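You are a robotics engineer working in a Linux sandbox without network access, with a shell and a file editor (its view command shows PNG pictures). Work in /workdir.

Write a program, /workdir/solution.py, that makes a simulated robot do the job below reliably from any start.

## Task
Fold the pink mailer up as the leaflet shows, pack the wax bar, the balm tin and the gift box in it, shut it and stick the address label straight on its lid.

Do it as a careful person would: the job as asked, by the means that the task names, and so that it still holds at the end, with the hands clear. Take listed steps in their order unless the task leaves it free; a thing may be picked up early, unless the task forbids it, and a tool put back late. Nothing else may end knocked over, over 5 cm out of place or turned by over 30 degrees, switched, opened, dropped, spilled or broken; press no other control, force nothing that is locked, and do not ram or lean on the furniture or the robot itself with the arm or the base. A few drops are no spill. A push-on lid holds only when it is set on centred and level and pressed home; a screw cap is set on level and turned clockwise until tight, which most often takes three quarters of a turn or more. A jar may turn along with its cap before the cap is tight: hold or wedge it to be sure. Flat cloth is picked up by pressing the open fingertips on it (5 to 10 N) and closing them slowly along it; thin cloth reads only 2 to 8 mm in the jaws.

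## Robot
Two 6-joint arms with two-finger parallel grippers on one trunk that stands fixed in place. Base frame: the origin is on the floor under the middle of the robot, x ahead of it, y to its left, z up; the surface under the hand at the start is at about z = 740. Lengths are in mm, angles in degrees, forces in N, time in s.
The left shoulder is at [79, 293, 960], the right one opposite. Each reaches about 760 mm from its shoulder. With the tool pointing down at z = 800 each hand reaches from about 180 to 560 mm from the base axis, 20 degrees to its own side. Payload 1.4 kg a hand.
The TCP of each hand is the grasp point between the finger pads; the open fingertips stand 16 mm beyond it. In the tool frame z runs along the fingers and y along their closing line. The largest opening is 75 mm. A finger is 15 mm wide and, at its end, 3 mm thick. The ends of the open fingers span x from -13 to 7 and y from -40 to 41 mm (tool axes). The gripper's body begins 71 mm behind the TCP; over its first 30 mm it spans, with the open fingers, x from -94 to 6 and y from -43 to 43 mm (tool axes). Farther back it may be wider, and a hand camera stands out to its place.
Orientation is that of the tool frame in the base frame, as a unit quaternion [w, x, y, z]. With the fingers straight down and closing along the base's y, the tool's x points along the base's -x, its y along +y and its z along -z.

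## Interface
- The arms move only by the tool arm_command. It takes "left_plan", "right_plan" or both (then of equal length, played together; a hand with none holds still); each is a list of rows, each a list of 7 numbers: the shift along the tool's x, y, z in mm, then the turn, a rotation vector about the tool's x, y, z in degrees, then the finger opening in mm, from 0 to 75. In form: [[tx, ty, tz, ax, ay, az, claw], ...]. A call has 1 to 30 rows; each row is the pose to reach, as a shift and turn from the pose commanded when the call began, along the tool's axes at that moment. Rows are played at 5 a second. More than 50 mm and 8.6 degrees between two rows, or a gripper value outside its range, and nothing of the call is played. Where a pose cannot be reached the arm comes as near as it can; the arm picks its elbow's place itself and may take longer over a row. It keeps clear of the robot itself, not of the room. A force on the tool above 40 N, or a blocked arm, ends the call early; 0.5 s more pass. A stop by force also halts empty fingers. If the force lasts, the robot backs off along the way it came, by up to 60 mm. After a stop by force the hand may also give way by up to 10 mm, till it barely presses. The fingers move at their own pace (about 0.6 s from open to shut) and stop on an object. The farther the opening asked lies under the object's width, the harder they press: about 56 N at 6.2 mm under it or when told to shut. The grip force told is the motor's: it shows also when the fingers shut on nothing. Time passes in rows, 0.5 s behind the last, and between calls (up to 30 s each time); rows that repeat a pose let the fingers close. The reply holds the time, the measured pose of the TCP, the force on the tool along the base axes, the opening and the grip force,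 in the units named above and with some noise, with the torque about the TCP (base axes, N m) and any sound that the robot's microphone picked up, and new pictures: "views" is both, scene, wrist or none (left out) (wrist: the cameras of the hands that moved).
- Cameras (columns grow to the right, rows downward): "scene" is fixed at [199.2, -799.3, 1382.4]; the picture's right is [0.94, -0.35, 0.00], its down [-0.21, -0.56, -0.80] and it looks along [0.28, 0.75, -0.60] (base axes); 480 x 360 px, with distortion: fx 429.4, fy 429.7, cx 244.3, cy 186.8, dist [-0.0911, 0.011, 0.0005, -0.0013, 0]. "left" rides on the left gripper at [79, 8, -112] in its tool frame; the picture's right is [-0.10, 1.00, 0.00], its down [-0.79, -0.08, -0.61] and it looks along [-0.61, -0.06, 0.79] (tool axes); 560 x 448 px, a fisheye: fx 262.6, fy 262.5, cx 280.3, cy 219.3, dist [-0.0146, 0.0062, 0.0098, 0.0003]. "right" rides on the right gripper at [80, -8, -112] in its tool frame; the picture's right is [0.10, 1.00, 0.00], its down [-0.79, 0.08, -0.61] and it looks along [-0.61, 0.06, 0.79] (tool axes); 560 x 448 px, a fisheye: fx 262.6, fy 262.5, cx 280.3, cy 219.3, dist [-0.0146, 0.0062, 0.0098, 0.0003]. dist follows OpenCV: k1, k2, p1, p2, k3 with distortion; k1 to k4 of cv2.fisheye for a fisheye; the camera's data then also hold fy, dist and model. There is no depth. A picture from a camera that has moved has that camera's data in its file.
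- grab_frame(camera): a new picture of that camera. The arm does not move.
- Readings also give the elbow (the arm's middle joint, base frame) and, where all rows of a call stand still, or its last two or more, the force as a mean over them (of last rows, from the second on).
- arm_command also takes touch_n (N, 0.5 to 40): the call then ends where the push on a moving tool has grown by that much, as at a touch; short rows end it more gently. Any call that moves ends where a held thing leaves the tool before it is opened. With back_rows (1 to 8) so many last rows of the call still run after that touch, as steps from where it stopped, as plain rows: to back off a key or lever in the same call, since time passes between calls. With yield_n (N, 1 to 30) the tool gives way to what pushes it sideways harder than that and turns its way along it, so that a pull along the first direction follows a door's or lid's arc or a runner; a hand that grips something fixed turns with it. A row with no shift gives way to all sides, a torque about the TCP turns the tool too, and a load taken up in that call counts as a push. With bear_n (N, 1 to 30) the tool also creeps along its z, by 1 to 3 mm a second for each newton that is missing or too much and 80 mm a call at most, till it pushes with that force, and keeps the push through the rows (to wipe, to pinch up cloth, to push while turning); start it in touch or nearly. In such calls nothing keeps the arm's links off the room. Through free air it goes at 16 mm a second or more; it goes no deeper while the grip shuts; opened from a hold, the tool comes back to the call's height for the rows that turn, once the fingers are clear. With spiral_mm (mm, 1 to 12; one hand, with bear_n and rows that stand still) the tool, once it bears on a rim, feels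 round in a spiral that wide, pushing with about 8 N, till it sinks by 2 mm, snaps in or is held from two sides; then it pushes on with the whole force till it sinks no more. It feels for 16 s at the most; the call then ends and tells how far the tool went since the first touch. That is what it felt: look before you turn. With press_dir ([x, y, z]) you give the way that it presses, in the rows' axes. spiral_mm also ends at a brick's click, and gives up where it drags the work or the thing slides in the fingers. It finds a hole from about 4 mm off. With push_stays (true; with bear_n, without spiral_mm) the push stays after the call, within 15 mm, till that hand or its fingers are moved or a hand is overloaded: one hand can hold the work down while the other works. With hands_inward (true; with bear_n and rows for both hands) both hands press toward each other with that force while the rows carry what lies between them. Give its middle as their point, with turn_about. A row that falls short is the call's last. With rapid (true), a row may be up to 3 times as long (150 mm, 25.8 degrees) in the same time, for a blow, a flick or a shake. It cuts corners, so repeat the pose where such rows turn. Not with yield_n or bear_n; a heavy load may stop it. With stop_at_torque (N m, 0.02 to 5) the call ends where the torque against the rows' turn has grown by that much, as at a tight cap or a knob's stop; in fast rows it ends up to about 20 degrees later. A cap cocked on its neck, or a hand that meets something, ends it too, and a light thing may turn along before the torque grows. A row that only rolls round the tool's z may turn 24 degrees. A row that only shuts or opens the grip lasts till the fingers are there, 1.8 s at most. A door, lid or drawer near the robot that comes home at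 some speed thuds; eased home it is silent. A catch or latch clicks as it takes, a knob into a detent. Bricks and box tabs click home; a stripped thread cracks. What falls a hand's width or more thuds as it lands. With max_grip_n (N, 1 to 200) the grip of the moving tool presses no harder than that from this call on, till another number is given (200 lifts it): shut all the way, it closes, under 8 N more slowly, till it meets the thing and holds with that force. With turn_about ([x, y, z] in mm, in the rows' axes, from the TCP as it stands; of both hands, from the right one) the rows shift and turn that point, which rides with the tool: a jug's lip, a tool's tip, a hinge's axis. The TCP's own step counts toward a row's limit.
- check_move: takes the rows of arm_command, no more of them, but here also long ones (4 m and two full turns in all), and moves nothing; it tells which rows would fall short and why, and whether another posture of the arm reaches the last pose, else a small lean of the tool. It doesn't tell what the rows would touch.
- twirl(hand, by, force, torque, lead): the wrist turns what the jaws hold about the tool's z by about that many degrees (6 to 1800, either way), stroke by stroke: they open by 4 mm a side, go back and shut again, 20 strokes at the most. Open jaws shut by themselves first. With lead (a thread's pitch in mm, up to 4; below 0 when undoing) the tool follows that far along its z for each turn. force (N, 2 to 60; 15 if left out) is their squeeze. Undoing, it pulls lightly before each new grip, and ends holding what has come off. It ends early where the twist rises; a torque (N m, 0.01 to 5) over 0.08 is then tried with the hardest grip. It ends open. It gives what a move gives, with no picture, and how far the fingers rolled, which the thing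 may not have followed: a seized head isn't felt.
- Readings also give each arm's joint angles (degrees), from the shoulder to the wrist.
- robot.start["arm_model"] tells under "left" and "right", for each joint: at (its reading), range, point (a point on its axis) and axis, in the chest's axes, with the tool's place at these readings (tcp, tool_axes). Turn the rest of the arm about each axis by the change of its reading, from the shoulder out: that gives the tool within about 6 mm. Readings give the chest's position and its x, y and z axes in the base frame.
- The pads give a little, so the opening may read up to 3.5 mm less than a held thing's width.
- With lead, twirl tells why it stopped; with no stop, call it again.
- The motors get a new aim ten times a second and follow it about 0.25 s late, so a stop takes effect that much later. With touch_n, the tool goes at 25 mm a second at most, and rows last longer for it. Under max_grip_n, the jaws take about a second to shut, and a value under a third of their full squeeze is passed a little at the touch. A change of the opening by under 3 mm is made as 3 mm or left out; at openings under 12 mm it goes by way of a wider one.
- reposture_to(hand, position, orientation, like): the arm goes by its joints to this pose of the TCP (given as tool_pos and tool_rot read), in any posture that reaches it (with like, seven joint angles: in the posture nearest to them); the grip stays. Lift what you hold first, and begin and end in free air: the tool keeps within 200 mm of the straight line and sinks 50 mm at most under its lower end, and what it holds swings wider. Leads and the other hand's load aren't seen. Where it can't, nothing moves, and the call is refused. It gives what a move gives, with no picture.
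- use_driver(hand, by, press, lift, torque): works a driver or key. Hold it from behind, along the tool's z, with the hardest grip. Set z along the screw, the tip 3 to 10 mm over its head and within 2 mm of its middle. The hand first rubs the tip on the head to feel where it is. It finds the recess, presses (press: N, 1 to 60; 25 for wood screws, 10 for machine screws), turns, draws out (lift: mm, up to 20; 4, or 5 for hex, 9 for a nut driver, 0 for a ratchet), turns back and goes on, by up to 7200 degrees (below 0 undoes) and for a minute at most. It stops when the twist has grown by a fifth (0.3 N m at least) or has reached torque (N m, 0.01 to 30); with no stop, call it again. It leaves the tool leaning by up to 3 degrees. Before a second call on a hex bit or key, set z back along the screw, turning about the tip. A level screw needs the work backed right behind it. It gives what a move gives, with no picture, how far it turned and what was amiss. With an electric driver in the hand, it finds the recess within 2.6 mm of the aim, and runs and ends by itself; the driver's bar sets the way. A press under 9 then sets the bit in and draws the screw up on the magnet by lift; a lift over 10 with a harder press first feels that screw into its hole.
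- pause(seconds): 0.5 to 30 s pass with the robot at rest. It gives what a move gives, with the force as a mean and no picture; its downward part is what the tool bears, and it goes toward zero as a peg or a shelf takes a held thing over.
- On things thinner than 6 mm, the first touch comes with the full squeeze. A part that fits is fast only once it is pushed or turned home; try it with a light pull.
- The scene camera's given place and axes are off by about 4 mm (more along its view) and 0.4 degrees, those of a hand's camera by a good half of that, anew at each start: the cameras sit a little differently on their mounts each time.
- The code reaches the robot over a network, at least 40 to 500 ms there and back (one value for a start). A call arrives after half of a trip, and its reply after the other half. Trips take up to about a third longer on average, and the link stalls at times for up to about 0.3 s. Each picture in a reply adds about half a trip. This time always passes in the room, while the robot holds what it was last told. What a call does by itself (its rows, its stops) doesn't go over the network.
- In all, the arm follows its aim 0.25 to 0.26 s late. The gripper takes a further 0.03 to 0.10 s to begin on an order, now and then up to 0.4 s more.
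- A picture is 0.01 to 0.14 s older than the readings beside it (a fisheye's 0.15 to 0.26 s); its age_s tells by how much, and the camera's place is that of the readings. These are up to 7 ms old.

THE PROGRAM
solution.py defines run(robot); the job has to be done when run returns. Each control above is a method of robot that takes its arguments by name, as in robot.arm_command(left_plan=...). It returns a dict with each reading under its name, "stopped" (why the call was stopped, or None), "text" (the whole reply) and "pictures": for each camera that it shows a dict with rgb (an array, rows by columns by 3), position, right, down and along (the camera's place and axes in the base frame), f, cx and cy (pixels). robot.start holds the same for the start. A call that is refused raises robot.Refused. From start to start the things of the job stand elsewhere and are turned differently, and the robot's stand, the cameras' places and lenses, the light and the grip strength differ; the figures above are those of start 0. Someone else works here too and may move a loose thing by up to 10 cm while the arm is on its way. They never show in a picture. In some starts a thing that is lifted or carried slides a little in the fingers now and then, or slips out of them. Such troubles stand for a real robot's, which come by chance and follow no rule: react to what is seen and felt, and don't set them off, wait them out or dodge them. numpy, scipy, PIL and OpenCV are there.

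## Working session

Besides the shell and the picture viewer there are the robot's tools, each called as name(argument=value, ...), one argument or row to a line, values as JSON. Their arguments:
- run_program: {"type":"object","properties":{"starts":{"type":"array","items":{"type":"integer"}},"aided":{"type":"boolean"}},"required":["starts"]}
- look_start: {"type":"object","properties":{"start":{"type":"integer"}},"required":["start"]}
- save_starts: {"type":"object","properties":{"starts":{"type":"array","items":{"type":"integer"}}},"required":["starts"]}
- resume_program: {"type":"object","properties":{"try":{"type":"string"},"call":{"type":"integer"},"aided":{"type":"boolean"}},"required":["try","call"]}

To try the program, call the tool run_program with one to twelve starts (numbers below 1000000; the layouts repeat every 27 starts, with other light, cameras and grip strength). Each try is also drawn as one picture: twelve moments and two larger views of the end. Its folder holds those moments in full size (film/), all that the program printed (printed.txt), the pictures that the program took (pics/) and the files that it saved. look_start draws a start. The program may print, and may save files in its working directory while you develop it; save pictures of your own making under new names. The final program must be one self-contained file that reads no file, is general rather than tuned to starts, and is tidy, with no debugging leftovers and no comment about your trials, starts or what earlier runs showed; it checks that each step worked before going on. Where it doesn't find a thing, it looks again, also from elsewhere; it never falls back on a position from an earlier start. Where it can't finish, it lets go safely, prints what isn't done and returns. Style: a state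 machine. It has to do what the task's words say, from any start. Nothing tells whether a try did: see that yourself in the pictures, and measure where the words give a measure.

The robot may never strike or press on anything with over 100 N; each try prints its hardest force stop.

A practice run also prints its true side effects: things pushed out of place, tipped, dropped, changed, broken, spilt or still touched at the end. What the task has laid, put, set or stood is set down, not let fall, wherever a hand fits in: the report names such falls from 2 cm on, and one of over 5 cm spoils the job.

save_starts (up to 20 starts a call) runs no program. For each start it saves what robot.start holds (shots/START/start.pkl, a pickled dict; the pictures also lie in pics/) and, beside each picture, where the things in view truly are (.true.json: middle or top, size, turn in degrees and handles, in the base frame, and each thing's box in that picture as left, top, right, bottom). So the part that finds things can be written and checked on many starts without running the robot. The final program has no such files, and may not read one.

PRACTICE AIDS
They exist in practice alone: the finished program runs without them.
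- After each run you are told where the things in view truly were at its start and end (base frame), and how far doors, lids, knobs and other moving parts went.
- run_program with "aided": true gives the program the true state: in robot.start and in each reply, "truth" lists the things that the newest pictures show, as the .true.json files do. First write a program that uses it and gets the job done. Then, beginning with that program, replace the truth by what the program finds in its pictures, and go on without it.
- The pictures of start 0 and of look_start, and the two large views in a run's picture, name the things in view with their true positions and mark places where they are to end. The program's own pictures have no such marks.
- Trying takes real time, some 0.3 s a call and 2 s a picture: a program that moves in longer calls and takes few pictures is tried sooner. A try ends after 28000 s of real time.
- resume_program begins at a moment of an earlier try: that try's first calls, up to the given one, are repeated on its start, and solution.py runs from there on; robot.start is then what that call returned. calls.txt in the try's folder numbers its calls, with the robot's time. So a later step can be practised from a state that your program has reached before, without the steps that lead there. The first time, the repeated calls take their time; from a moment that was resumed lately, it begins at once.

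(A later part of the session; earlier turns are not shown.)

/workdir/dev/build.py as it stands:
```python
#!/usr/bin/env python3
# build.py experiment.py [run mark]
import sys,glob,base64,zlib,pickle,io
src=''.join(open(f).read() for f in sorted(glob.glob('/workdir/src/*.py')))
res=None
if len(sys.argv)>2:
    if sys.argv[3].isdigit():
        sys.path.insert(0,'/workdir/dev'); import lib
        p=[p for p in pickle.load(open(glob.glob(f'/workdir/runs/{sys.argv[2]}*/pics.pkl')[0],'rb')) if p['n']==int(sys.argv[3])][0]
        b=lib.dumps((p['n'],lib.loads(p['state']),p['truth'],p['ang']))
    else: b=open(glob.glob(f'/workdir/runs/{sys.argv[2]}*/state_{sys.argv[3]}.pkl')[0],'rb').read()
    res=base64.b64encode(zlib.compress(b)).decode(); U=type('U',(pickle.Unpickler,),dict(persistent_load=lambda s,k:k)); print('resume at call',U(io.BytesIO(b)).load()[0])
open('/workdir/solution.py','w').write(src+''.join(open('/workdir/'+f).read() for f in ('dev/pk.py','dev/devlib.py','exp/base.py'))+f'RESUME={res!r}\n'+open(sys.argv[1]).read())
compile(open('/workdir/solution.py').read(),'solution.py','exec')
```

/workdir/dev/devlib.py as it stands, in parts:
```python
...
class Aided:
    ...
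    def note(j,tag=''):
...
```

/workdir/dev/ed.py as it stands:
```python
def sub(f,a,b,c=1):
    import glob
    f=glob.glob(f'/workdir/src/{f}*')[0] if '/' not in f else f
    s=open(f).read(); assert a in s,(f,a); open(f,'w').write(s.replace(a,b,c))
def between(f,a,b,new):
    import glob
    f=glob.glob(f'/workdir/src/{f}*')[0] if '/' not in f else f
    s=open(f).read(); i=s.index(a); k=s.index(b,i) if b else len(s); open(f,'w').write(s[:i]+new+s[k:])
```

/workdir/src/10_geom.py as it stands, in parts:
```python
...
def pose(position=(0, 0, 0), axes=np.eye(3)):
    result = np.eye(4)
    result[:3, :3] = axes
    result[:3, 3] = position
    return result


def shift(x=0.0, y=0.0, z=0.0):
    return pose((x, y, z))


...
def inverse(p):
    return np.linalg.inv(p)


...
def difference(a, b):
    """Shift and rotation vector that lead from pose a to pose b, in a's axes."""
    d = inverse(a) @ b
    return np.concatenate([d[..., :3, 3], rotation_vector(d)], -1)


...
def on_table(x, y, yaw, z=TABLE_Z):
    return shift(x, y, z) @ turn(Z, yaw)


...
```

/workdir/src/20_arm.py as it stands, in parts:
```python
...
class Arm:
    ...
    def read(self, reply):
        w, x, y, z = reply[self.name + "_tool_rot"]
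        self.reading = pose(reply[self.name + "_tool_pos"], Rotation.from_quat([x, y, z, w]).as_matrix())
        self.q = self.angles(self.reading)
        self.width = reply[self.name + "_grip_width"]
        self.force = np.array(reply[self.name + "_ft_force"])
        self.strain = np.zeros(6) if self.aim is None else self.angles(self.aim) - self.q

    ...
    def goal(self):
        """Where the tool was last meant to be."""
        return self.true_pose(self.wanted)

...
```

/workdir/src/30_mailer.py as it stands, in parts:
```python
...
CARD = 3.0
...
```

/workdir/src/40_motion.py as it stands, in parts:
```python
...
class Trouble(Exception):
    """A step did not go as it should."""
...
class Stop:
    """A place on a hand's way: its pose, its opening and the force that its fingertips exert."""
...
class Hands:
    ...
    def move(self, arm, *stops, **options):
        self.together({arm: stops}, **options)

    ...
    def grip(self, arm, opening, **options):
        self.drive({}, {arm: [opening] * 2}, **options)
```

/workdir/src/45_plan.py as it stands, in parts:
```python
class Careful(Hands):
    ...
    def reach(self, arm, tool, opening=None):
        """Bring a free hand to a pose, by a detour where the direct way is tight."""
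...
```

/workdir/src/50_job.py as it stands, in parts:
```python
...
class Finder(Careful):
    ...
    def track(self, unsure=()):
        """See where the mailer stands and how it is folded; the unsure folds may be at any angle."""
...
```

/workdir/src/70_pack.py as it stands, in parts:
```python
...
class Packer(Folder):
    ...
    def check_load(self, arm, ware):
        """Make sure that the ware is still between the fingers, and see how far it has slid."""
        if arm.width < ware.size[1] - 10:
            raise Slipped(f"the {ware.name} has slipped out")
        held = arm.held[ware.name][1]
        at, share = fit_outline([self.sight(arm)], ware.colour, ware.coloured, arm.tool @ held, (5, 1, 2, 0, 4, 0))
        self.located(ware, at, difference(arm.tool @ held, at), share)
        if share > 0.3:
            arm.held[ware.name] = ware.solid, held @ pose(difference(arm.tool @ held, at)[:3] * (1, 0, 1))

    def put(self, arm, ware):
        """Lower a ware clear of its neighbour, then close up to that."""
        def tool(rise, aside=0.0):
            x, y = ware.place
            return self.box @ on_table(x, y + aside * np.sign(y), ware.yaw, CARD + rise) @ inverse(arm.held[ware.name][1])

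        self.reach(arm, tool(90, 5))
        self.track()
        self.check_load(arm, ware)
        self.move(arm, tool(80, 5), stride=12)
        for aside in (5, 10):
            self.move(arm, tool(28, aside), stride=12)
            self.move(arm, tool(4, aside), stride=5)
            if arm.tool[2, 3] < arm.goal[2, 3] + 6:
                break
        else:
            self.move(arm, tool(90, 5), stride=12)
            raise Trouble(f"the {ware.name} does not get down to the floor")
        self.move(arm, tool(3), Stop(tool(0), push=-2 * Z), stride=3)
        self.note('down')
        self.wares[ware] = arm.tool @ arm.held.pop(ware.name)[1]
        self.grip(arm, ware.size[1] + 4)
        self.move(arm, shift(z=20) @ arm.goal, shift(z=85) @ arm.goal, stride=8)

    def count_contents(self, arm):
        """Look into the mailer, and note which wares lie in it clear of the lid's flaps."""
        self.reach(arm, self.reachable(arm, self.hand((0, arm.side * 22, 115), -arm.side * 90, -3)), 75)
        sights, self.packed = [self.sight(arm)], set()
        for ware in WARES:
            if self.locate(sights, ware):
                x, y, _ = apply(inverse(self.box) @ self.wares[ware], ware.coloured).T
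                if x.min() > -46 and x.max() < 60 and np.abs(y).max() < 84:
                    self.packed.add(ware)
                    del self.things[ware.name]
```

```bash
cd /workdir && cat src/40_motion.py src/45_plan.py src/50_job.py
```

```text
# ---------------------------------------------------------------- moving

class Trouble(Exception):
    """A step did not go as it should."""


class NoRoom(Trouble):
    """There is no clear way for a hand."""


class Slipped(Trouble):
    """What the hand carried has left it."""


class Stop:
    """A place on a hand's way: its pose, its opening and the force that its fingertips exert."""

    def __init__(self, tool, opening=None, push=(0, 0, 0), angles=None):
        self.tool, self.opening, self.push, self.angles = tool, opening, push, angles or {}


def between(first, last, part):
    """The pose part of the way along the fingertips' straight line."""
    return first @ pose(TIP) @ nudge(difference(first @ pose(TIP), last @ pose(TIP)) * part) @ pose(-TIP)


def eased(run):
    """The rows after the first of a run (rows by arms by values), slowed down toward its end."""
    sizes = np.abs(np.diff(run[..., :6], axis=0) / [1, 1, 1, 2, 2, 2]).max((1, 2)) + 1e-3
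    left, rows = np.r_[np.cumsum(sizes[::-1])[::-1], 0], np.arange(len(run))
    marks = [float(rows[-1])]
    while marks[-1] > 1e-6:
        way = np.interp(marks[-1], rows, left)
        marks.append(max(marks[-1] - 1, np.interp(-(way + 0.15 + np.sqrt(1.2 * way)), -left, rows)))
    return np.apply_along_axis(lambda values: np.interp(marks[-2::-1], rows, values), 0, run)


class Hands:
    """Moves both arms to true poses and takes pictures."""

    def __init__(self, robot):
        self.robot = robot
        self.left, self.right = self.arms = [Arm(name, robot.start) for name in ("left", "right")]
        self.reply = robot.start
        self.clicks = 0
        self.touched = set()    # the folds that the fingers have worked on since the last look

    def call(self, control, **arguments):
        self.reply = getattr(self.robot, control)(**arguments)
        for arm in self.arms:
            arm.read(self.reply)
        self.clicks += sum(line.count("click") for line in self.reply["text"].splitlines() if line.startswith("heard"))
        return self.reply

    def look(self, arm):
        view = View(self.robot.grab_frame(camera=arm.name)["pictures"][arm.name])
        view.arm, view.q, view.slack, view.opening = arm, arm.q, arm.slack, arm.width
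        view.told_mount = inverse(arm.reading) @ view.pose
        view.pose = view.reckoned = arm.tool @ arm.true_mount
        return view

    def set_aim(self, arm, aim):
        """Give the motors an aim outright, or the nearest that they accept; after this it is known exactly."""
        for part in (0, 0.15, 0.3, 0.6, 1):
            arm.aim = between(aim, arm.reading, part)
            x, y, z, w = Rotation.from_matrix(arm.aim[:3, :3]).as_quat().tolist()
            with suppress(self.robot.Refused):
                return self.call("reposture_to", hand=arm.name, position=arm.aim[:3, 3].tolist(),
                                 orientation=[w, x, y, z], like=np.insert(arm.angles(arm.aim), 2, 0).tolist())
        raise Trouble(f"the {arm.name} arm takes no aim")

    def reposture(self, arm, tool):
        arm.wanted, arm.sense, arm.push = arm.motor_angles(tool), np.zeros(6), np.zeros(3)
        self.set_aim(arm, arm.chain(arm.wanted)[0])

    def drive(self, plans, openings=None, pushes=None, **options):
        """Play runs of motor angles, openings and forces, five a second."""
        openings = {arm: np.atleast_1d(run) for arm, run in (openings or {}).items()}
        pushes = {arm: np.atleast_2d(run) for arm, run in (pushes or {}).items()}
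        count = max(len(run) for runs in (plans, openings, pushes) for run in runs.values())

        def padded(run):
            return np.asarray(run, float)[np.minimum(np.arange(count), len(run) - 1)]

        tracks = {}
        for arm in {**plans, **openings, **pushes}:
            q = np.clip(padded(plans.get(arm, [arm.wanted])), arm.limits[:, 0] + 3, arm.limits[:, 1] - 3)
            tracks[arm] = ([arm.aim, *arm.aims(q, padded(pushes.get(arm, [arm.push])))],
                           padded(openings.get(arm, [arm.opening])))
        rows = []
        for i in range(count):
            sixes = {arm: difference(aims[i], aims[i + 1]) for arm, (aims, _) in tracks.items()}
            size = max(max(np.linalg.norm(s[:3]) / 48, np.linalg.norm(s[3:]) / 8, 1e-6) for s in sixes.values())
            rows += [{arm: (aims[i] @ nudge(sixes[arm] * part), widths[i]) for arm, (aims, widths) in tracks.items()}
                     for part in steps(0, 1, 1 / size)]
        while rows:
            turns = [max(np.linalg.norm(difference(arm.aim, row[arm][0])[3:]) for arm in row) for row in rows[:30]]
            count = np.sum(np.maximum.accumulate(turns) < 160)
            part, rows = rows[:count], rows[count:]
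            arguments = {arm.name + "_plan": [[*difference(arm.aim, row[arm][0]).tolist(), float(row[arm][1])]
                                              for row in part] for arm in tracks}
            for arm in tracks:
                arm.aim, arm.opening = part[-1][arm]
            reply = self.call("arm_command", **arguments, **options)
            short = [float(way) for way in re.findall(r"short by ([\d.]+) mm", reply["text"])]
            why = reply["stopped"] or ("out of reach" if sum(short) > 25 else "")
            slipped = "left the tool" in why
            for arm in self.arms:
                if why and arm not in tracks:       # a stop takes the aim from both arms
                    self.set_aim(arm, arm.aim)
            if slipped and not any(arm.held for arm in tracks):      # a fold gave way between the fingers
                done = int(re.search(r"\d+", why + " 30").group())
                for arm in tracks:
                    self.set_aim(arm, part[:done][-1][arm][0])
                rows = part[min(done, len(part) - 1):] + rows
            elif why:
                for arm in tracks:
                    self.reposture(arm, arm.tool)
                raise (Slipped if slipped else Trouble)(f"the arm was stopped: {why}")
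            elif short:
                for arm in tracks:
                    self.set_aim(arm, arm.aim)

    def play(self, runs, **options):
        """Play rows of motor angles, opening and force for each arm, with a gentle end."""
        rows = eased(np.stack([[np.r_[arm.wanted, arm.opening, arm.push], *run] for arm, run in runs.items()], 1))
        self.drive(*[{arm: rows[:, i, part] for i, arm in enumerate(runs)} for part in (slice(6), 6, slice(7, 10))],
                   **options)

    def together(self, ways, stride=20.0, twist=5.0, **options):
        """Take hands along straight lines through their stops, in step with each other."""
        runs = {arm: [] for arm in ways}
        last = {arm: (arm.goal, np.r_[arm.opening, arm.push]) for arm in ways}
        for stops in zip(*ways.values()):
            stops = [stop if isinstance(stop, Stop) else Stop(stop) for stop in stops]
            sixes = [difference(last[arm][0] @ pose(TIP), stop.tool @ pose(TIP)) for arm, stop in zip(ways, stops)]
            size = max(max(np.linalg.norm(six[:3]) / stride, np.linalg.norm(six[3:]) / twist, 1) for six in sixes)
            for arm, stop in zip(ways, stops):
                self.touched.update(stop.angles)
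                tool, rest = last[arm]
                last[arm] = stop.tool, np.r_[rest[0] if stop.opening is None else stop.opening, stop.push]
                parts = steps(0, 1, 1 / size)
                angles = arm.motor_angles(np.array([between(tool, stop.tool, part) for part in parts]))
                runs[arm] += list(np.c_[angles, rest + np.outer(parts, last[arm][1] - rest)])
        self.play(runs, **options)

    def move(self, arm, *stops, **options):
        self.together({arm: stops}, **options)

    def swing(self, targets, openings=None):
        """Take hands to poses through free air, by the joints."""
        changes = {arm: arm.motor_angles(tool) - arm.wanted for arm, tool in targets.items()}
        size = np.abs(np.array([*changes.values()]) / [4, 4, 5, 6, 6, 7]).max() + 1e-6
        self.play({arm: [np.r_[arm.wanted + change * part, (openings or {}).get(arm, arm.opening), 0, 0, 0]
                         for part in steps(0, 1, 1 / size)] for arm, change in changes.items()})
        for arm, change in changes.items():
            arm.learn_friction(np.abs(change) > 4)

    def press(self, arm, force):
        """Build up a force on what the fingertips touch."""
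        self.drive({}, pushes={arm: np.linspace(arm.push, force, 4)[1:]})

    def insist(self, arms, direction, most, tolerance=2.0):
        """Push harder along a direction until the fingertips have got there; gives what is still missing."""
        for attempt in range(6):
            missing = {arm: (apply(arm.goal, TIP) - apply(arm.tool, TIP)) @ direction for arm in arms}
            more = {arm: min(way / (direction @ arm.compliance() @ direction), most - arm.push @ direction, 3)
                    for arm, way in missing.items() if way > tolerance}
            if max(more.values(), default=0) < 0.2 or attempt == 5:
                return max(missing.values())
            self.drive({}, pushes={arm: arm.push + np.outer(steps(0, force, 1), direction) for arm, force in more.items()})

    def steer(self, ways, **options):
        """Take hands from stop to stop, and make up by force for what their fingertips fall short."""
        extra = {arm: np.zeros(3) for arm in ways}
        for stops in zip(*ways.values()):
            self.together({arm: [Stop(stop.tool, stop.opening, stop.push + extra[arm], stop.angles)]
                           for arm, stop in zip(ways, stops)}, stride=3, **options)
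            self.note(('steer', *[arm.push.round(1).tolist() for arm in ways]))
            for arm in ways:
                extra[arm] += 0.7 * np.linalg.solve(arm.compliance() + np.eye(3), apply(arm.goal, TIP) - apply(arm.tool, TIP))
                extra[arm] *= min(1, 4 / (np.linalg.norm(extra[arm]) + 1e-9))

    def grip(self, arm, opening, **options):
        self.drive({}, {arm: [opening] * 2}, **options)


class Careful(Hands):
    """Chooses among ways by how clear they keep of the room, the mailer and the other arm."""

    AMPLE = 12.0

    def __init__(self, robot):
        super().__init__(robot)
        self.box = None         # the mailer's frame
        self.angles = {}        # its folds
        self.things = {}        # placed solids of what else is on the table

    def other(self, arm):
        return self.left if arm is self.right else self.right

    def leeway(self, arm, stops, beat=-np.inf):
        """The least room (mm) at any of the stops; the search ends once it is down to `beat`."""
        other, least = self.other(arm), self.AMPLE
        for margin in arm.margin([stop.tool for stop in stops]):
            least = min(least, 3 * (margin - 3))
        partner = arm_solids(other, other.goal, other.opening)
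        opening, angles = arm.opening, dict(self.angles)
        for stop in stops:
            if least <= beat:
                break
            opening = opening if stop.opening is None else stop.opening
            angles.update(stop.angles)
            solids, boards = arm_solids(arm, stop.tool, opening), mailer_solids(self.box, angles)
            fingers = {name: solids.pop(name) for name in list(solids) if name.startswith(("tip", "finger"))}
            standing = {name: board for name, board in boards.items()
                        if name not in stop.angles and apply(board[1], board[0].middle)[2] > TABLE_Z + 5}
            least = gap({**solids, **fingers}, {**partner, **PLATFORM}, least + 8)[0] - 8
            least = gap(solids, {**boards, **TABLE, **self.things}, least)[0]
            least = gap(fingers, {**standing, **self.things}, least - 6)[0] + 6
        return least

    def roomiest(self, arm, way, *choices, least=-5.0):
        """The choices, preferred ones first, for which way(*choice) leaves the most room."""
        best, most = None, -np.inf
        for choice in itertools.product(*choices):
            room = self.leeway(arm, way(*choice), most + 1)
            if room > most + 1:
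                best, most = choice, room
        if most < least:
            raise NoRoom(f"there is no room for the {arm.name} hand")
        return best

    def reach(self, arm, tool, opening=None):
        """Bring a free hand to a pose, by a detour where the direct way is tight."""
        opening = arm.opening if opening is None else opening

        def corners(rise, back, out):
            aside = shift(-back, arm.side * out, rise)
            return [self.reachable(arm, aside @ end) for end in (arm.goal, tool) if rise or back or out] + [tool]

        def way(*detour):
            qs = [arm.wanted, *arm.motor_angles(np.array(corners(*detour)))]
            return [Stop(arm.true_pose(a + (b - a) * part), opening) for a, b in zip(qs, qs[1:])
                    for part in steps(0, 1, 1 / (np.abs((b - a) / [4, 5, 6, 8, 10, 15]).max() + 1e-6))]

        least = min(self.leeway(arm, [Stop(arm.goal, opening)]), 0) - 5
        for corner in corners(*self.roomiest(arm, way, (0, 60, 130), (0, 60), (0, 80), least=least)):
            self.swing({arm: corner}, {arm: opening})

    def reachable(self, arm, tool, about=TIP, margin=8.0):
        """The pose, with the fingers swung away from the shoulder as far as the reach asks."""
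        point = apply(tool, about)
        axis = unit(np.cross(point - arm.base, Z))
        options = np.array([turn(axis, angle, point) @ tool for angle in range(0, 60, 2)])
        return options[np.argmax(np.minimum(arm.margin(options), margin) - 0.3 * np.arange(len(options)))]



# ---------------------------------------------------------------- finding things

CALIBRATION_POSES = [       # place over the blank, yaw, pitch and lean, for the left hand
    (-40, 130, 130, -30, 0, 0), (-80, 20, 110, 15, 20, -20), (-30, -20, 70, -45, 5, 10),
    (60, 30, 120, -110, 25, 20), (130, 90, 80, -130, 0, 25), (40, 60, 60, -60, 35, -5),
    (-100, 60, 70, -20, -10, -10), (10, 150, 70, -85, 15, 0)]


class Finder(Careful):

    def __init__(self, robot):
        super().__init__(robot)
        self.locked = set()     # the folds that can no longer move
        self.wares = {}         # the wares' poses
        self.packed = set()
        self.label = None       # the label's pose on the feeder
        self.label_in_hand = None
        self.table_edge = None  # the table reaches at least this near
        self.attempt = 0        # how often the present step has failed

    def hand(self, *where, **how):
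        """A hand's pose, given in the mailer's frame."""
        return self.box @ hand_pose(*where, **how)

    def lookout(self, arm):
        return self.reachable(arm, self.hand((-25, arm.side * 150, 175), -arm.side * 65, 45))

    def find_mailer(self):
        for x, y, yaw in ((310, 170, -35), (420, 260, -10), (330, 300, 25)):
            for arm in sorted(self.arms, key=lambda arm: arm.side * arm.reading[1, 3]):
                self.reposture(arm, self.reachable(arm, hand_pose((x, arm.side * y, 950), arm.side * yaw, 5)))
            scene = View(self.robot.grab_frame(camera="scene")["pictures"]["scene"])
            self.box, share = find_blank([scene, *map(self.look, self.arms)])
            log('blank', self.box[:3, 3], heading(self.box), share)
            if share > 0.5:
                return
        raise Trouble("the flat mailer is not to be seen")

    def calibrate(self):
        """Learn where the hands truly are, from how their cameras see the blank."""
        views = {arm: [] for arm in self.arms}
        for arm, other in (self.arms, self.arms[::-1]):
            inward = max(arm.side * self.box[1, 3] - 50, 0)
            for i, (x, y, z, yaw, pitch, lean) in enumerate(CALIBRATION_POSES):
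                tool = hand_pose(self.box[:3, 3] + (x, arm.side * (y - inward), z), arm.side * yaw, pitch, arm.side * lean)
                aside = hand_pose((330, other.side * 400, 930), other.side * 10, 10)
                self.swing({arm: self.reachable(arm, tool), other: aside}, {arm: 0 if i % 3 == 2 else 75})
                views[arm].append(self.look(arm))
            self.move(arm, shift(z=70) @ arm.goal)
        self.swing({arm: self.lookout(arm) for arm in self.arms})
        mounts, fits = {}, []
        for arm, seen in views.items():
            seen.append(self.look(arm))
            fits += [(view, *fit) for view in seen if (fit := camera_over_blank(view, self.box))]
            arm.mount = arm.mount @ nudge(np.mean([difference(arm.mount, view.told_mount) for view in seen], 0))
            mounts[arm] = mount_from_fingers(arm, seen)
        self.box, misfit = calibrate_arms(self.arms, fits, mounts, self.box)
        places = [Tracker([self.sight(arm)], self.box, {}, PANELS).fit(()).box for arm in self.arms]
        log('calibrated', len(fits), misfit, self.box[:3, 3], heading(self.box), difference(*places))
        if len(fits) < 14 or misfit > 1.8 or np.abs(difference(*places)).max() > 8:
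            for arm in self.arms:
                arm.errors = Arm.ERROR_MEAN
            raise Trouble("the pictures of the blank do not agree")

    def sight(self, viewer):
        """A new picture from a hand's camera, with all that may hide something in it."""
        solids = [at for arm in self.arms for name, at in arm_solids(arm, arm.tool, arm.width).items()
                  if arm is not viewer or name not in ("camera", "wrist", "wrist motor", *arm.held)]
        return Sight(self.look(viewer), solids)

    def track(self, unsure=()):
        """See where the mailer stands and how it is folded; the unsure folds may be at any angle."""
        sights = [self.sight(arm) for arm in self.arms if np.linalg.norm((arm.tool - self.box)[:2, 3]) < 260]
        for sight in sights:
            sight.disregard([(CONTENTS, self.box)] * bool(self.packed)
                            + [(solid, arm.tool @ at) for arm in self.arms for solid, at in arm.held.values()])
        fit = Tracker(sights, self.box, self.angles, self.locked).fit(unsure)
        self.tracked(fit)
        if fit.share() < 0.75:
            raise Trouble("the mailer does not look as it should")
        self.box, self.angles, self.touched = fit.box, fit.angles, set()

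    def inspect(self, *arms, unsure=()):
        """Take free hands to where they overlook the mailer, and see how it stands."""
        for _ in range(2):
            before = self.box
            for arm in arms:
                if np.abs(difference(arm.goal, self.lookout(arm))).max() > 15:
                    self.reach(arm, self.lookout(arm), 75)
            self.track(unsure)
            if np.abs(difference(before, self.box)).max() < 25:
                return

    def survey(self, arm, *places):
        """Sights of the table round the places, one after the other."""
        for x, y in places:
            tool = hand_pose((np.clip(x - 40, 280, 480), np.clip(y, -480, 480), TABLE_Z + 190), 0, 10)
            with suppress(NoRoom):
                self.reach(arm, self.reachable(arm, tool), 75)
                yield self.sight(arm)

    def beside_mailer(self, side):
        return [self.box[:2, 3] + (x, side * y) for x, y in ((70, 340), (-50, 300), (160, 380), (40, 470), (-60, 170), (120, 190))]

    def locate(self, sights, ware):
        """Note where a ware lies, if the sights show it."""
        at, match = find_ware(sights, ware)
        if match < 0.45:
            return False
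        at, share = fit_outline(sights, ware.colour, ware.coloured, at @ shift(z=-ware.size[2]),
                                (20, 20, 0.5, 0, 0, 0 if ware.round else 15))
        self.located(ware, at, match, share)
        if share < 0.4:
            return False
        self.wares[ware], self.things[ware.name] = at, (ware.solid, at)
        return True

    def find_wares(self, wares, *likely):
        for sight in self.survey(self.left, *likely, *self.beside_mailer(1)):
            wares = [ware for ware in wares if not self.locate([sight], ware)]
            if not wares:
                return
        raise Trouble(f"the {wares[0].name} is not to be seen")

    def locate_label(self, sight, near):
        """Note where the label lies on the feeder, if the sight shows it near a pose."""
        at, share = fit_outline([sight], paper, LABEL_CORNERS, near, (20, 20, 0.5, 0, 0, 15))
        self.located(None, at, 0, share)
        if share > 0.4:
            self.label = on_table(*at[:2, 3], heading(at), FEEDER_Z)
            self.things.update(feeder=(FEEDER, self.label), label=(LABEL, self.label))
        return share > 0.4

    def find_label(self):
        likely = [] if self.label is None else [self.label[:2, 3] + (40, 0)]
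        for sight in self.survey(self.right, *likely, *self.beside_mailer(-1)):
            near, match = find_feeder([sight])
            if match > 1.15 and self.locate_label(sight, near):
                return
        raise Trouble("the label is not to be seen on its feeder")
```

```bash
cd /workdir && cat src/30_mailer.py && cat dev/devlib.py | head -120 && cat exp/base.py exp/from.py
```

```text
# ---------------------------------------------------------------- the mailer
# Its frame lies on the table under the middle of its floor: x runs from the
# front wall to the lid, y to the left. Outlines are those of the flat blank.

CARD = 3.0
HALF_DEPTH, HALF_WIDTH, WALL = 56.5, 93.3, 65.0
LID_DEPTH, LID_HALF_WIDTH, WING = 109.1, 81.8, 55.7
EAR, EAR_AT, SIDE_FLAP = 51.7, 90.0, 133.9
SIDES = {1: "left", -1: "right"}


def _panels():
    """name -> (parent, point on the crease, crease axis, outline)."""
    def whole(half):
        return half + [(x, -y) for x, y in half[::-1]]

    rim = HALF_DEPTH + WALL
    lip = rim + LID_DEPTH
    table = {
        "floor": (None, (0, 0), Z, whole([(-HALF_DEPTH, HALF_WIDTH), (HALF_DEPTH, HALF_WIDTH)])),
        "front": ("floor", (-HALF_DEPTH, 0), Y,
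                  whole([(-111, 2.5), (-114, 8), (-rim, 10.5), (-rim, EAR_AT), (-HALF_DEPTH, EAR_AT)])),
        "back": ("floor", (HALF_DEPTH, 0), -Y, whole([(HALF_DEPTH, EAR_AT), (rim, EAR_AT)])),
        "lid": ("back", (rim, 0), -Y, whole([(rim, LID_HALF_WIDTH), (lip, LID_HALF_WIDTH)])),
        "tuck": ("lid", (lip, 0), -Y, whole([(lip, 77.4), (270, 77.1), (279, 74.3), (286, 67), (289, 58)])),
    }
    ear = [(58.8, EAR_AT), (59.1, 137.9), (62.6, 141.7), (102.9, 141.7), (117.1, 117), (119.3, EAR_AT)]
    wing = [(123.6, LID_HALF_WIDTH), (124.8, 89), (128.8, 100), (137.3, 112.3), (150.3, 124.6),
            (169.8, 137.5), (204.1, 137.5), (223.7, LID_HALF_WIDTH)]
    for side, name in SIDES.items():
        for part, parent, outline in [
            ("front ear", "front", [(-x, y) for x, y in ear[::-1]]),
            ("back ear", "back", ear),
            ("wing", "lid", wing),
            ("outer", "floor", [(-57.8, HALF_WIDTH), (-57.8, 158.3), (57.8, 158.3), (57.8, HALF_WIDTH)]),
            ("top", name + " outer", [(-54, 158.3), (-53.8, 165.2), (53.8, 165.2), (54, 158.3)]),
            ("inner", name + " top", [(-53.8, 165.2), (-50.9, 227.2), (50.9, 227.2), (53.8, 165.2)]),
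        ]:
            table[f"{name} {part}"] = (parent, (0, side * outline[0][1]), side * X,
                                       [(x, side * y) for x, y in outline][::side])
    return {name: (parent, np.r_[point, CARD / 2], axis, np.array([(x, y, CARD / 2) for x, y in outline]))
            for name, (parent, point, axis, outline) in table.items()}


PANELS = _panels()


def inside(outline, points):
    """Which points lie within a flat outline."""
    x, y = points[..., 0], points[..., 1]
    result = np.zeros(x.shape, bool)
    for a, b in zip(outline, np.roll(outline, 1, 0)):
        if a[1] != b[1]:
            result ^= ((a[1] > y) != (b[1] > y)) & (x < a[0] + (y - a[1]) * (b[0] - a[0]) / (b[1] - a[1]))
    return result


def edge_samples(outline, spacing=4.0):
    """Points along a clockwise outline, each with its tangent and outward direction."""
    rows = []
    for a, b in zip(outline, np.roll(outline, -1, 0)):
        length, along = np.linalg.norm(b - a), unit(b - a)
        count = int(max(length - 3, 0) / spacing)
        rows += [(a + along * (length / 2 + (i - (count - 1) / 2) * spacing), along, np.cross(Z, along))
                 for i in range(count)]
    return np.array(rows)


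def _blank_edge():
    samples = np.vstack([edge_samples(panel[3]) for panel in PANELS.values()])
    for gap in (2, 6):
        beyond = samples[:, 0] + gap * samples[:, 2]
        samples = samples[~np.any([inside(panel[3], beyond) for panel in PANELS.values()], 0)]
    samples[:, 0, 2] = CARD
    return samples


BLANK_EDGE = _blank_edge()


def placed(frame, samples):
    """Edge samples carried to a pose: points, tangents, outward directions."""
    turned = samples @ frame[:3, :3].T
    return turned[:, 0] + frame[:3, 3], turned[:, 1], turned[:, 2]


def panel_poses(frame, angles):
    poses = {"floor": frame}
    for name, (parent, point, axis, _) in PANELS.items():
        if parent:
            poses[name] = poses[parent] @ turn(axis, angles.get(name, 0.0), point)
    return poses


def pink_mask(view):
    red, _, blue = np.moveaxis(view.rgb, -1, 0)
    return (cv2.GaussianBlur(view.pink, (0, 0), 0.8) > 0.065) & (red > blue) & (blue > 0.5 * red) & (red > 85)


def find_blank(views):
    """Rough pose of the flat blank, and the share of it that was seen."""
    return find_flat([(view, np.where(pink_mask(view), 1.0, -1.0 * (view.light > 85))) for view in views],
                     [([panel[3] for panel in PANELS.values()], 1)], TABLE_Z, range(-180, 180, 3))


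def pink_edges(view, points, along, outward, reach):
    """Where pink ends near each edge point: pixels, normals and which were found."""
    pixels, normals = edge_normals(view, points, along, outward)
    line = across(pixels, normals, reach)
    light = sample(view.light, line, 0)
    not_the_hand = light[:, 10:] > 0.55 * light[:, :-10]
    offset, height = strongest(fall(sample(view.pink, line)) * not_the_hand * (light[:, :-10] > 60))
    return pixels + normals * offset[:, None], normals, height > 0.055


def camera_over_blank(view, blank):
    """The camera's pose in the flat blank's frame, with a root of its information."""
    for reach in (36, 24, 12, 5, 3):
        points, along, outward = placed(blank, BLANK_EDGE)
        pixels, normals, found = pink_edges(view, points, along, outward, reach)
        local = apply(inverse(view.pose), points[found])

        def misses(six):
            return ((view.lens(apply(inverse(nudge(six)), local)) - pixels[found]) * normals[found]).sum(1)

        six, information = settle(misses, np.zeros(6), 0, [4, 4, 4, 1.5, 1.5, 1.5], reach / 5)
        view.pose = view.pose @ nudge(six)
    if np.sum(np.abs(misses(six)) < 0.7) < 90:
        return None
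    covariance = np.linalg.inv(information) + np.diag([0.4] * 3 + [0.1] * 3)**2
    return inverse(blank) @ view.pose, np.linalg.cholesky(np.linalg.inv(covariance)).T


def finger_edges(opening):
    """Edge samples of the fingers' outer sides, as the hand's camera sees them."""
    rows = [((5.8, 0, 15.2), Y, Z)] * 4 * int(opening < 2)
    for z in np.r_[11:-11:-3, -17:-43:-3]:
        y, slope = (5.28 - 0.18 * z, -0.18) if z > -13 else (2.3 - 0.42 * z, -0.42)
        rows += [((5.8, side * (y + opening / 2), z), (0, side * slope, 1), side * Y) for side in SIDES]
    return np.array(rows, float).transpose(1, 0, 2)


def mount_from_fingers(arm, views):
    """Shift of a hand's camera on its mount, from where the fingers show."""
    x = mean = np.array([0, 0, 0, -2.07])        # the last is the overlap of shut fingers

    def edges(view, x):
        view.pose = pose(x[:3]) @ arm.mount
        return finger_edges(view.opening if view.opening > 2 else min(x[3], 0))

    def misses(x):
        parts = []
        for view, pixels, normals, found in seen:
            points = edges(view, x)[0]
            parts.append(((view.project(points) - pixels) * normals).sum(1)[found])
        return np.hstack(parts)

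    for reach in (12, 8, 4, 3):
        seen = []
        for view in views:
            pixels, normals = edge_normals(view, *edges(view, x))
            offset, height = strongest(-fall(sample(view.light, across(pixels, normals, reach))))
            seen.append((view, pixels + normals * offset[:, None], normals, height > 35))
        x = settle(misses, x, mean, [2.5, 2.5, 2.5, 0.4], reach / 6)[0]
    return x[:3]


def calibrate_arms(arms, sights, mounts, blank):
    """Set the arms' errors from camera poses over the blank; gives its pose and the misfit."""
    size = len(Arm.ERROR_MEAN)

    def misses(x):
        frame = blank @ shift(x[-3], x[-2]) @ turn(Z, x[-1])
        parts = []
        for arm, errors in zip(arms, x[:-3].reshape(-1, size)):
            arm.errors = errors
            parts.append((errors[15:18] - mounts[arm]) / 0.5)
        for view, camera, root in sights:
            expected = view.arm.true_pose(view.q, view.slack) @ view.arm.true_mount
            parts.append(root @ difference(frame @ camera, expected))
        return np.hstack(parts)

    mean = np.r_[Arm.ERROR_MEAN, Arm.ERROR_MEAN, 0, 0, 0]
    spread = np.r_[Arm.ERROR_SPREAD, Arm.ERROR_SPREAD, 50, 50, 20]
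    x = settle(misses, mean, mean, spread, 1000, 2)[0]
    x = settle(misses, x, mean, spread, 4, 2)[0]
    return blank @ shift(x[-3], x[-2]) @ turn(Z, x[-1]), np.sqrt(np.mean(misses(x)**2))

# ---- development only
import pickle, base64, zlib, time, traceback, json
np.set_printoptions(precision=1,suppress=True,linewidth=220)
_LOG=open('log.txt','w')
def log(*a,print=print):
    print(*[round(float(x),2) if isinstance(x,(float,np.floating)) else x for x in a],file=_LOG,flush=True)
NAMES={'front wall':'front','back wall':'back','lid':'lid','tuck flap':'tuck'}
for _s in('left','right'):
    for _a,_b in(('front ear',)*2,('back ear',)*2,('lid wing','wing'),('outer wall','outer'),('wall top','top'),('inner wall','inner')): NAMES[f'{_s} {_a}']=f'{_s} {_b}'
class Rec:
    def __init__(s,robot,n=0):
        s.r=robot; s.start=robot.start; s.Refused=robot.Refused; s.n=n; s.truth={}; s.ang={}; s.job=None; s.fresh=[]; s.take(robot.start); s.pics=[]
    def take(s,r):
        s.fresh=[]
        for t in r.get('truth',[]):
            s.truth[t['name']]=t; k=NAMES.get(t['name'][12:])
            if k: s.ang[k]=t['now']; s.fresh.append(k)
        for w in('front','back'):
            for k in [k for k in s.fresh if k.endswith(w+' ear')][:1]:
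                if w not in s.fresh:
                    a=np.array(s.truth['pink mailer '+k]['axis'])*(1 if k[0]=='l' else -1); s.ang[w]=float(atan2(abs(a[2]),np.sign(a[0])*np.hypot(a[0],a[1]))); s.fresh.append(w); s.truth.pop(f'pink mailer {w} wall',0)
    def __getattr__(s,n):
        def f(**kw):
            try: r=getattr(s.r,n)(**kw)
            finally: s.n+=1
            s.take(r)
            for l in r['text'].split('\n'):
                if l and not l.startswith(('clock','left_','right_','chest','taken')) and 'joints allow' not in l: log('  !',s.n,l)
            for c,p in r['pictures'].items():
                j=s.job
                s.pics.append(dict(n=s.n,cam=c,pic=p,truth=dict(s.truth),ang=dict(s.ang),fresh=s.fresh,state=j and dumps(state_of(j))))
            return r
        return f
def state_of(j):
    d={k:v for k,v in j.__dict__.items() if k not in('robot','left','right','arms','reply','interrupted')}
    d['_arms']=[dict(a.__dict__) for a in j.arms]; return d
def mark(j,name):
    import os
    while os.path.exists(f'state_{name}.pkl'): name+='+'
    open(f'state_{name}.pkl','wb').write(dumps((j.robot.n,state_of(j),j.robot.truth,j.robot.ang))); log('== mark',name,j.robot.n,'t',j.reply.get('clock'))
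def short(k): return ''.join(w[0].upper() for w in k.split()) if ' ' in k else k
def show(j,tag='',pic=None):
    r=j.robot
    for c in (pic or '').split(): r.grab_frame(camera=c)
    m=r.truth.get('pink mailer',{}); B=inverse(j.box)
    log(f'[{r.n}]',tag,m.get('centre'),m.get('yaw',-90)+90,m.get('tilt'),' '.join(f'{short(k)}={r.ang[k]:.0f}' for k in PANELS if k in r.fresh and abs(r.ang[k])>.5),
        '|',*[x for a in j.arms if moved(a) for x in (a.name[0],apply(B@a.tool,TIP),apply(B@a.tool,TIP)-apply(B@a.goal,TIP),'F',B[:3,:3]@a.force,f'w{a.width}')])
def run(robot):
    t0=time.time()
    if RESUME:
        n,st,truth,ang=loads(zlib.decompress(base64.b64decode(RESUME))); rec=Rec(robot,n); rec.truth={**truth,**rec.truth}; rec.ang={**ang,**rec.ang}
        j=Job.__new__(Job); j.arms=[Arm.__new__(Arm),Arm.__new__(Arm)]; j.left,j.right=j.arms
        for a,d in zip(j.arms,st.pop('_arms')): a.__dict__.update(d)
        j.__dict__.update(st); j.robot=rec; j.reply=robot.start
    else:
        rec=Rec(robot); j=Job(rec)
    rec.job=j
    try: experiment(j)
    except Exception: log("".join([l for l in traceback.format_exc().splitlines(True) if "~~" not in l and "^^" not in l][-5:])); print("CRASH")
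    mark(j,'end'); log('real',time.time()-t0,'cpu',time.process_time(),'pics',len(rec.pics))
    pickle.dump(rec.pics,open('pics.pkl','wb'))
_LAST={}; DRY=0
def moved(a):
    p=np.r_[apply(a.tool,TIP),a.aim[:3,3],a.width]; m=np.abs(p-_LAST.get(a.name,0)).max()>1.5
    if m: _LAST[a.name]=p
    return m
class Aided:
    """truth in place of the tracker"""
    verbose=1; clicks=0
    def roomiest(j,arm,way,*ch,**kw):
        try: b=super().roomiest(arm,way,*ch,**kw)
        except Trouble:
            for c in list(itertools.product(*ch))[:2]: log('   ',c,why(j,arm,way(*c)))
            raise
        w=why(j,arm,way(*b)); nm=way.__qualname__.split('.')[1]
        if (w and w[0][0]<6) or (nm!='reach' and b!=tuple(c[0] for c in ch)): log('   ',nm,b,w)
        return b
    def observe(j,*arms,tag=''):
        r=j.robot; seen={}
        for a in arms:
            j.look(a); seen.update({k:t for n,t in r.truth.items() for k in [NAMES.get(n[12:])] if k in r.fresh})
        if not arms: seen={k:t for n,t in r.truth.items() for k in [NAMES.get(n[12:])] if k in r.fresh}
        j.angles.update({k:t['now'] for k,t in seen.items()})
        j.angles.update({k:r.ang[k] for k in('front','back')})
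        for k,t in seen.items():
            par=PANELS[k][0]
            if par not in seen and par[-5:]=='outer' and len(seen)>2:
                B=true_box({n:u for n,u in seen.items() if not(n.startswith(par[:-5]) and n[-3:] in('top','ner'))},j.angles); q=apply(inverse(B),t['pivot'])
                j.angles[par]=r.ang[par]=atan2(q[2]-1.5,abs(q[1])-93.3); log('  (derived',par,j.angles[par])
        if not hasattr(j,'gauge'): j.gauge=j.box0@inverse(true_box({NAMES[n[12:]]:t for n,t in j.true0.items() if n[12:] in NAMES},{}))
        if len(seen)>2: j.box=j.gauge@true_box(seen,j.angles)
        log(f'[{r.n}] seen',tag,j.box[:2,3],heading(j.box),' '.join(f'{short(k)}={j.angles[k]:.0f}' for k in PANELS if (k in seen or k in('front','back')) and abs(j.angles[k])>.5))
    def true_at(j,name):
        t=j.robot.truth[name]; return j.gauge@on_table(*t['centre'][:2],t['yaw'],t['foot_top_z'][0])
    def show_wares(j):
        for w in WARES: a=inverse(j.box)@j.true_at(w.name); log('    ',w.name,a[:3,3],heading(a),j.robot.truth[w.name]['tilt'])
    def note(j,tag=''):
        tag=I(tag) if isinstance(tag,tuple) and not isinstance(tag[0],str) else tag
        r=j.robot; B=inverse(j.box); last=_LAST.setdefault('ang',{}); ch=[k for k in PANELS if k in r.fresh and abs(r.ang[k]-last.get(k,0))>(.35 if k in('front','back') else 2)]; last.update({k:r.ang[k] for k in ch})
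        m=r.truth.get('pink mailer',{}); m=(m.get('centre'),m.get('yaw',-90)+90,m.get('tilt'))
        log(f'[{r.n}]',tag,*(m if m!=_LAST.get('m') else ()),' '.join(f'{short(k)}={r.ang[k]:.{int(k in ("front","back"))}f}' for k in ch),'|',
            *[x for a in j.arms if moved(a) for x in (a.name[0],I(apply(B@a.tool,TIP)),I(apply(B@a.tool,TIP)-apply(B@a.goal,TIP)),'F'+I(B[:3,:3]@a.force),f'w{a.width:.0f}')]); _LAST['m']=m
        for w in WARES:
            t=r.truth.get(w.name)
            if t and m[0] is not None:
                p=apply(inverse(on_table(*m[0][:2],m[1])),t['centre'])
                if np.abs(p[:2]).max()<80 and p[2]<30 and np.abs(p-_LAST.get(w.name,999)).max()>2.5: _LAST[w.name]=p; log('      ware',w.name[:4],I(p),t['tilt'])
def I(v): return '('+','.join(str(int(round(x))) for x in v)+')'
def true_box(seen,angles):
    P=panel_poses(pose(),angles); a=[];b=[]
    for k,t in seen.items():
        _,p,ax,o=PANELS[k]; p=p.copy()
        if 'ear' in k: p[0]=89*np.sign(o[0,0])
        if 'wing' in k: p[0]=175
        a.append(apply(P[k],p)[:2]); b.append(t['pivot'][:2])
    a,b=np.array(a)@[1,1j],np.array(b)@[1,1j]; w=np.sum((b-b.mean())*np.conj(a-a.mean())); w/=abs(w); c=b.mean()-w*a.mean()
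    return on_table(c.real,c.imag,np.angle(w,deg=True))
def why(j,arm,stops):
    an=dict(j.angles); op=arm.opening; o=j.other(arm); out=[]
    for i,s in enumerate(stops):
class Job(Aided,Machine):
    TRIES=1
    def reached(j,state):
        j.state=state and state.__name__; mark(j,str(j.state)+(str(len(j.packed)) if j.state=='packing' else ''))
    def tracked(j,fit):
        r=j.robot; seen={}; fresh=set(); an=dict(fit.angles); e=''
        for p in r.pics[-len(fit.sights):]:
            seen.update({k:t for n,t in p['truth'].items() for k in [NAMES.get(n[12:])] if k in p['fresh']}); fresh|=set(p['fresh'])
        an.update({k:r.ang[k] for k in fresh})
        if len(seen)>2:
            B=true_box(seen,an)
            if not hasattr(j,'gauge'): j.gauge=j.box@inverse(B)
            e=difference(j.gauge@B,fit.box)[[0,1,5]]
        last=_LAST.setdefault('fit',{})
        ks=[k for k in PANELS if k in an and (abs(fit.angles.get(k,0)-an[k])>4 and k not in j.locked or abs(fit.angles.get(k,0)-last.get(k,0))>4)]; last.update({k:fit.angles.get(k,0) for k in ks})
        log(f'[{r.n}] seen',I([*fit.box[:2,3],heading(fit.box)]),e,f'sh{fit.share():.2f}',' '.join(f'{short(k)}={fit.angles.get(k,0):.0f}'+(f'/{an[k]:.0f}' if k in fresh else '') for k in ks))
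    def located(j,w,at,m,share):
        t=j.robot.truth.get(w.name if w else 'address label'); e=''
        if t and hasattr(j,'gauge'): e=np.r_[apply(at,(0,0,w.size[2]/2 if w else 0))-apply(j.gauge,t['centre']),wrap(heading(at)-heading(j.gauge)-t['yaw'],90)*(not(w and w.round))],t['tilt']
        log('    at',w.name[:4] if w else 'label',I(apply(inverse(j.box),at[:3,3])),m,share,*e)
def print(*a,p=print): log('!!',*a)
def experiment(j):
    first=getattr(j,FIRST); j.__class__=type('J',(Job,),dict(finding_the_mailer=lambda s:first))
    j.work()
FIRST='packing'
```

```bash
cd /workdir && python3 - <<'E'
exec(open('dev/ed.py').read())
between('70','        if share > 0.3:','    def count_contents','''        if share > 0.3:
            slide = difference(arm.tool @ held, at)[:3] * (1, 0, 1)
            arm.held[ware.name] = ware.solid, held @ pose(slide - np.clip(slide / 2, -2, 2))

    def put(self, arm, ware):
        """Lower a ware along the side wall, clear of its neighbour, then close up to that."""
        def tool(rise, aside=0.0):
            x, y = ware.place
            return self.box @ on_table(x, y + aside * np.sign(y), ware.yaw, CARD + rise) @ inverse(arm.held[ware.name][1])

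        self.reach(arm, tool(90))
        self.track()
        self.check_load(arm, ware)
        self.move(arm, tool(80), tool(50), stride=12)
        for aside in (9, 14):
            self.move(arm, tool(28, aside), stride=6)
            self.move(arm, tool(5, aside), stride=4)
            self.note('lowered')
            if arm.tool[2, 3] < arm.goal[2, 3] + 6:
                break
        else:
            self.move(arm, tool(50), tool(90), stride=12)
            raise Trouble(f"the {ware.name} does not get down to the floor")
        self.move(arm, tool(3, 1), Stop(tool(0, 1), push=-2 * Z), stride=3)
        self.note('down')
        self.wares[ware] = arm.tool @ arm.held.pop(ware.name)[1]
        self.grip(arm, ware.size[1] + 4)
        self.move(arm, shift(z=20) @ arm.goal, shift(z=85) @ arm.goal, stride=8)

''')
E
python3 dev/build.py exp/from.py 076 packing0
```

```text
resume at call 298
```

resume_program(
  try="076_start0",
  call=298,
  aided=true,
)

```text
start 0: the program ran to its end; ended at 1073 s after 153 calls; force stops 0; side effects: none; picture: runs/102_start0/film.png
truly, at the start (base frame, mm): pink mailer middle [362.0, -96.0, 741.0], turned -73.0 degrees; wax bar middle [435.0, 245.0, 753.0], turned -79.0 degrees; pink mailer inside top [366.0, -95.0, 743.0], turned -73.0 degrees; balm tin middle [350.0, 224.0, 753.0], turned -68.0 degrees; gift box middle [521.0, 266.0, 753.0], turned -72.0 degrees; address label middle [431.0, -420.0, 815.0], turned -54.0 degrees; pink mailer left inner wall middle [303.0, 92.0, 741.0], turned to 0.0 degrees (shut 90.0, open 0.0); order tray middle [435.0, 245.0, 744.0], turned -76.0 degrees; pink mailer left wall top middle [313.0, 58.0, 741.0], turned to 0.0 degrees (shut 90.0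, open 0.0); pink mailer front wall middle [277.0, -123.0, 741.0], turned to 0.0 degrees (shut 90.0, open 0.0); pink mailer left back ear middle [411.0, 40.0, 741.0], turned to 0.0 degrees (shut 90.0, open 0.0); pink mailer left outer wall middle [324.0, 24.0, 741.0], turned to -0.0 degrees (shut 90.0, open 0.0); pink mailer right front ear middle [313.0, -232.0, 741.0], turned to -0.0 degrees (shut 90.0, open 0.0); pink mailer right outer wall middle [400.0, -216.0, 741.0], turned to -0.0 degrees (shut 90.0, open 0.0); pink mailer left lid wing middle [499.0, 58.0, 741.0], turned to 0.0 degrees (shut 90.0, open 0.0); pink mailer right wall top middle [410.0, -251.0, 741.0], turned to 0.0 degrees (shut 90.0, open 0.0)
truly, at the end (base frame, mm): pink mailer middle [414.0, -2.0, 741.0], turned -91.0 degrees; wax bar middle [421.0, 2.0, 752.0], turned -2.0 degrees; pink mailer inside top [418.0, -2.0, 743.0], turned -91.0 degrees; balm tin middle [409.0, 52.0, 752.0], turned -139.0 degrees; gift box middle [410.0, -46.0, 752.0], turned 178.0 degrees; address label middle [431.0, -420.0, 815.0], turned -54.0 degrees; pink mailer tuck flap middle [471.0, -3.0, 933.0], turned to 61.7 degrees (shut 90.0, open 0.0); pink mailer right lid wing middle [457.0, -85.0, 865.0], turned to 88.5 degrees (shut 90.0, open 0.0); pink mailer left lid wing middle [460.0, 80.0, 865.0], turned to 88.4 degrees (shut 90.0, open 0.0); pink mailer lid middle [482.0, -3.0, 860.0], turned to -12.0 degrees (shut 90.0, open 0.0); pink mailer left wall top middle [415.0, 88.0, 807.0], turned to 87.5 degrees (shut 90.0, open 0.0); pink mailer left outer wall middle [415.0, 92.0, 774.0], turned to 89.6 degrees (shut 90.0, open 0.0); pink mailer right wall top middle [413.0, -92.0, 807.0], turned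 to 89.5 degrees (shut 90.0, open 0.0); pink mailer left inner wall middle [415.0, 85.0, 775.0], turned to 91.9 degrees (shut 90.0, open 0.0); pink mailer right back ear middle [444.0, -92.0, 773.0], turned to 89.5 degrees (shut 90.0, open 0.0); pink mailer back wall middle [470.0, -3.0, 774.0], turned to 90.0 degrees (shut 90.0, open 0.0)
truly, parts that move: pink mailer left inner wall turns from 90 (shut) to 0 (open) degrees: 0 at the start, 0 to 91.9 on the way, 91.9 at the end; pink mailer left wall top turns from 90 (shut) to 0 (open) degrees: 0 at the start, 0 to 88.7 on the way, 87.5 at the end; pink mailer front wall turns from 90 (shut) to 0 (open) degrees: 0 at the start, 0 to 89.5 on the way, 89.5 at the end; pink mailer left back ear turns from 90 (shut) to 0 (open) degrees: 0 at the start, 0 to 89.5 on the way, 89.5 at the end; pink mailer left outer wall turns from 90 (shut) to 0 (open) degrees: -0 at the start, -0 to 89.7 on the way, 89.6 at the end; pink mailer right front ear turns from 90 (shut) to 0 (open) degrees: -0 at the start, -0 to 89.5 on the way, 89.5 at the end; pink mailer right outer wall turns from 90 (shut) to 0 (open) degrees: -0 at the start, -0 to 89.6 on the way, 89.6 at the end; pink mailer left lid wing turns from 90 (shut) to 0 (open) degrees: 0 at the start, -2.3 to 150.8 on the way, 88.4 at the end
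```

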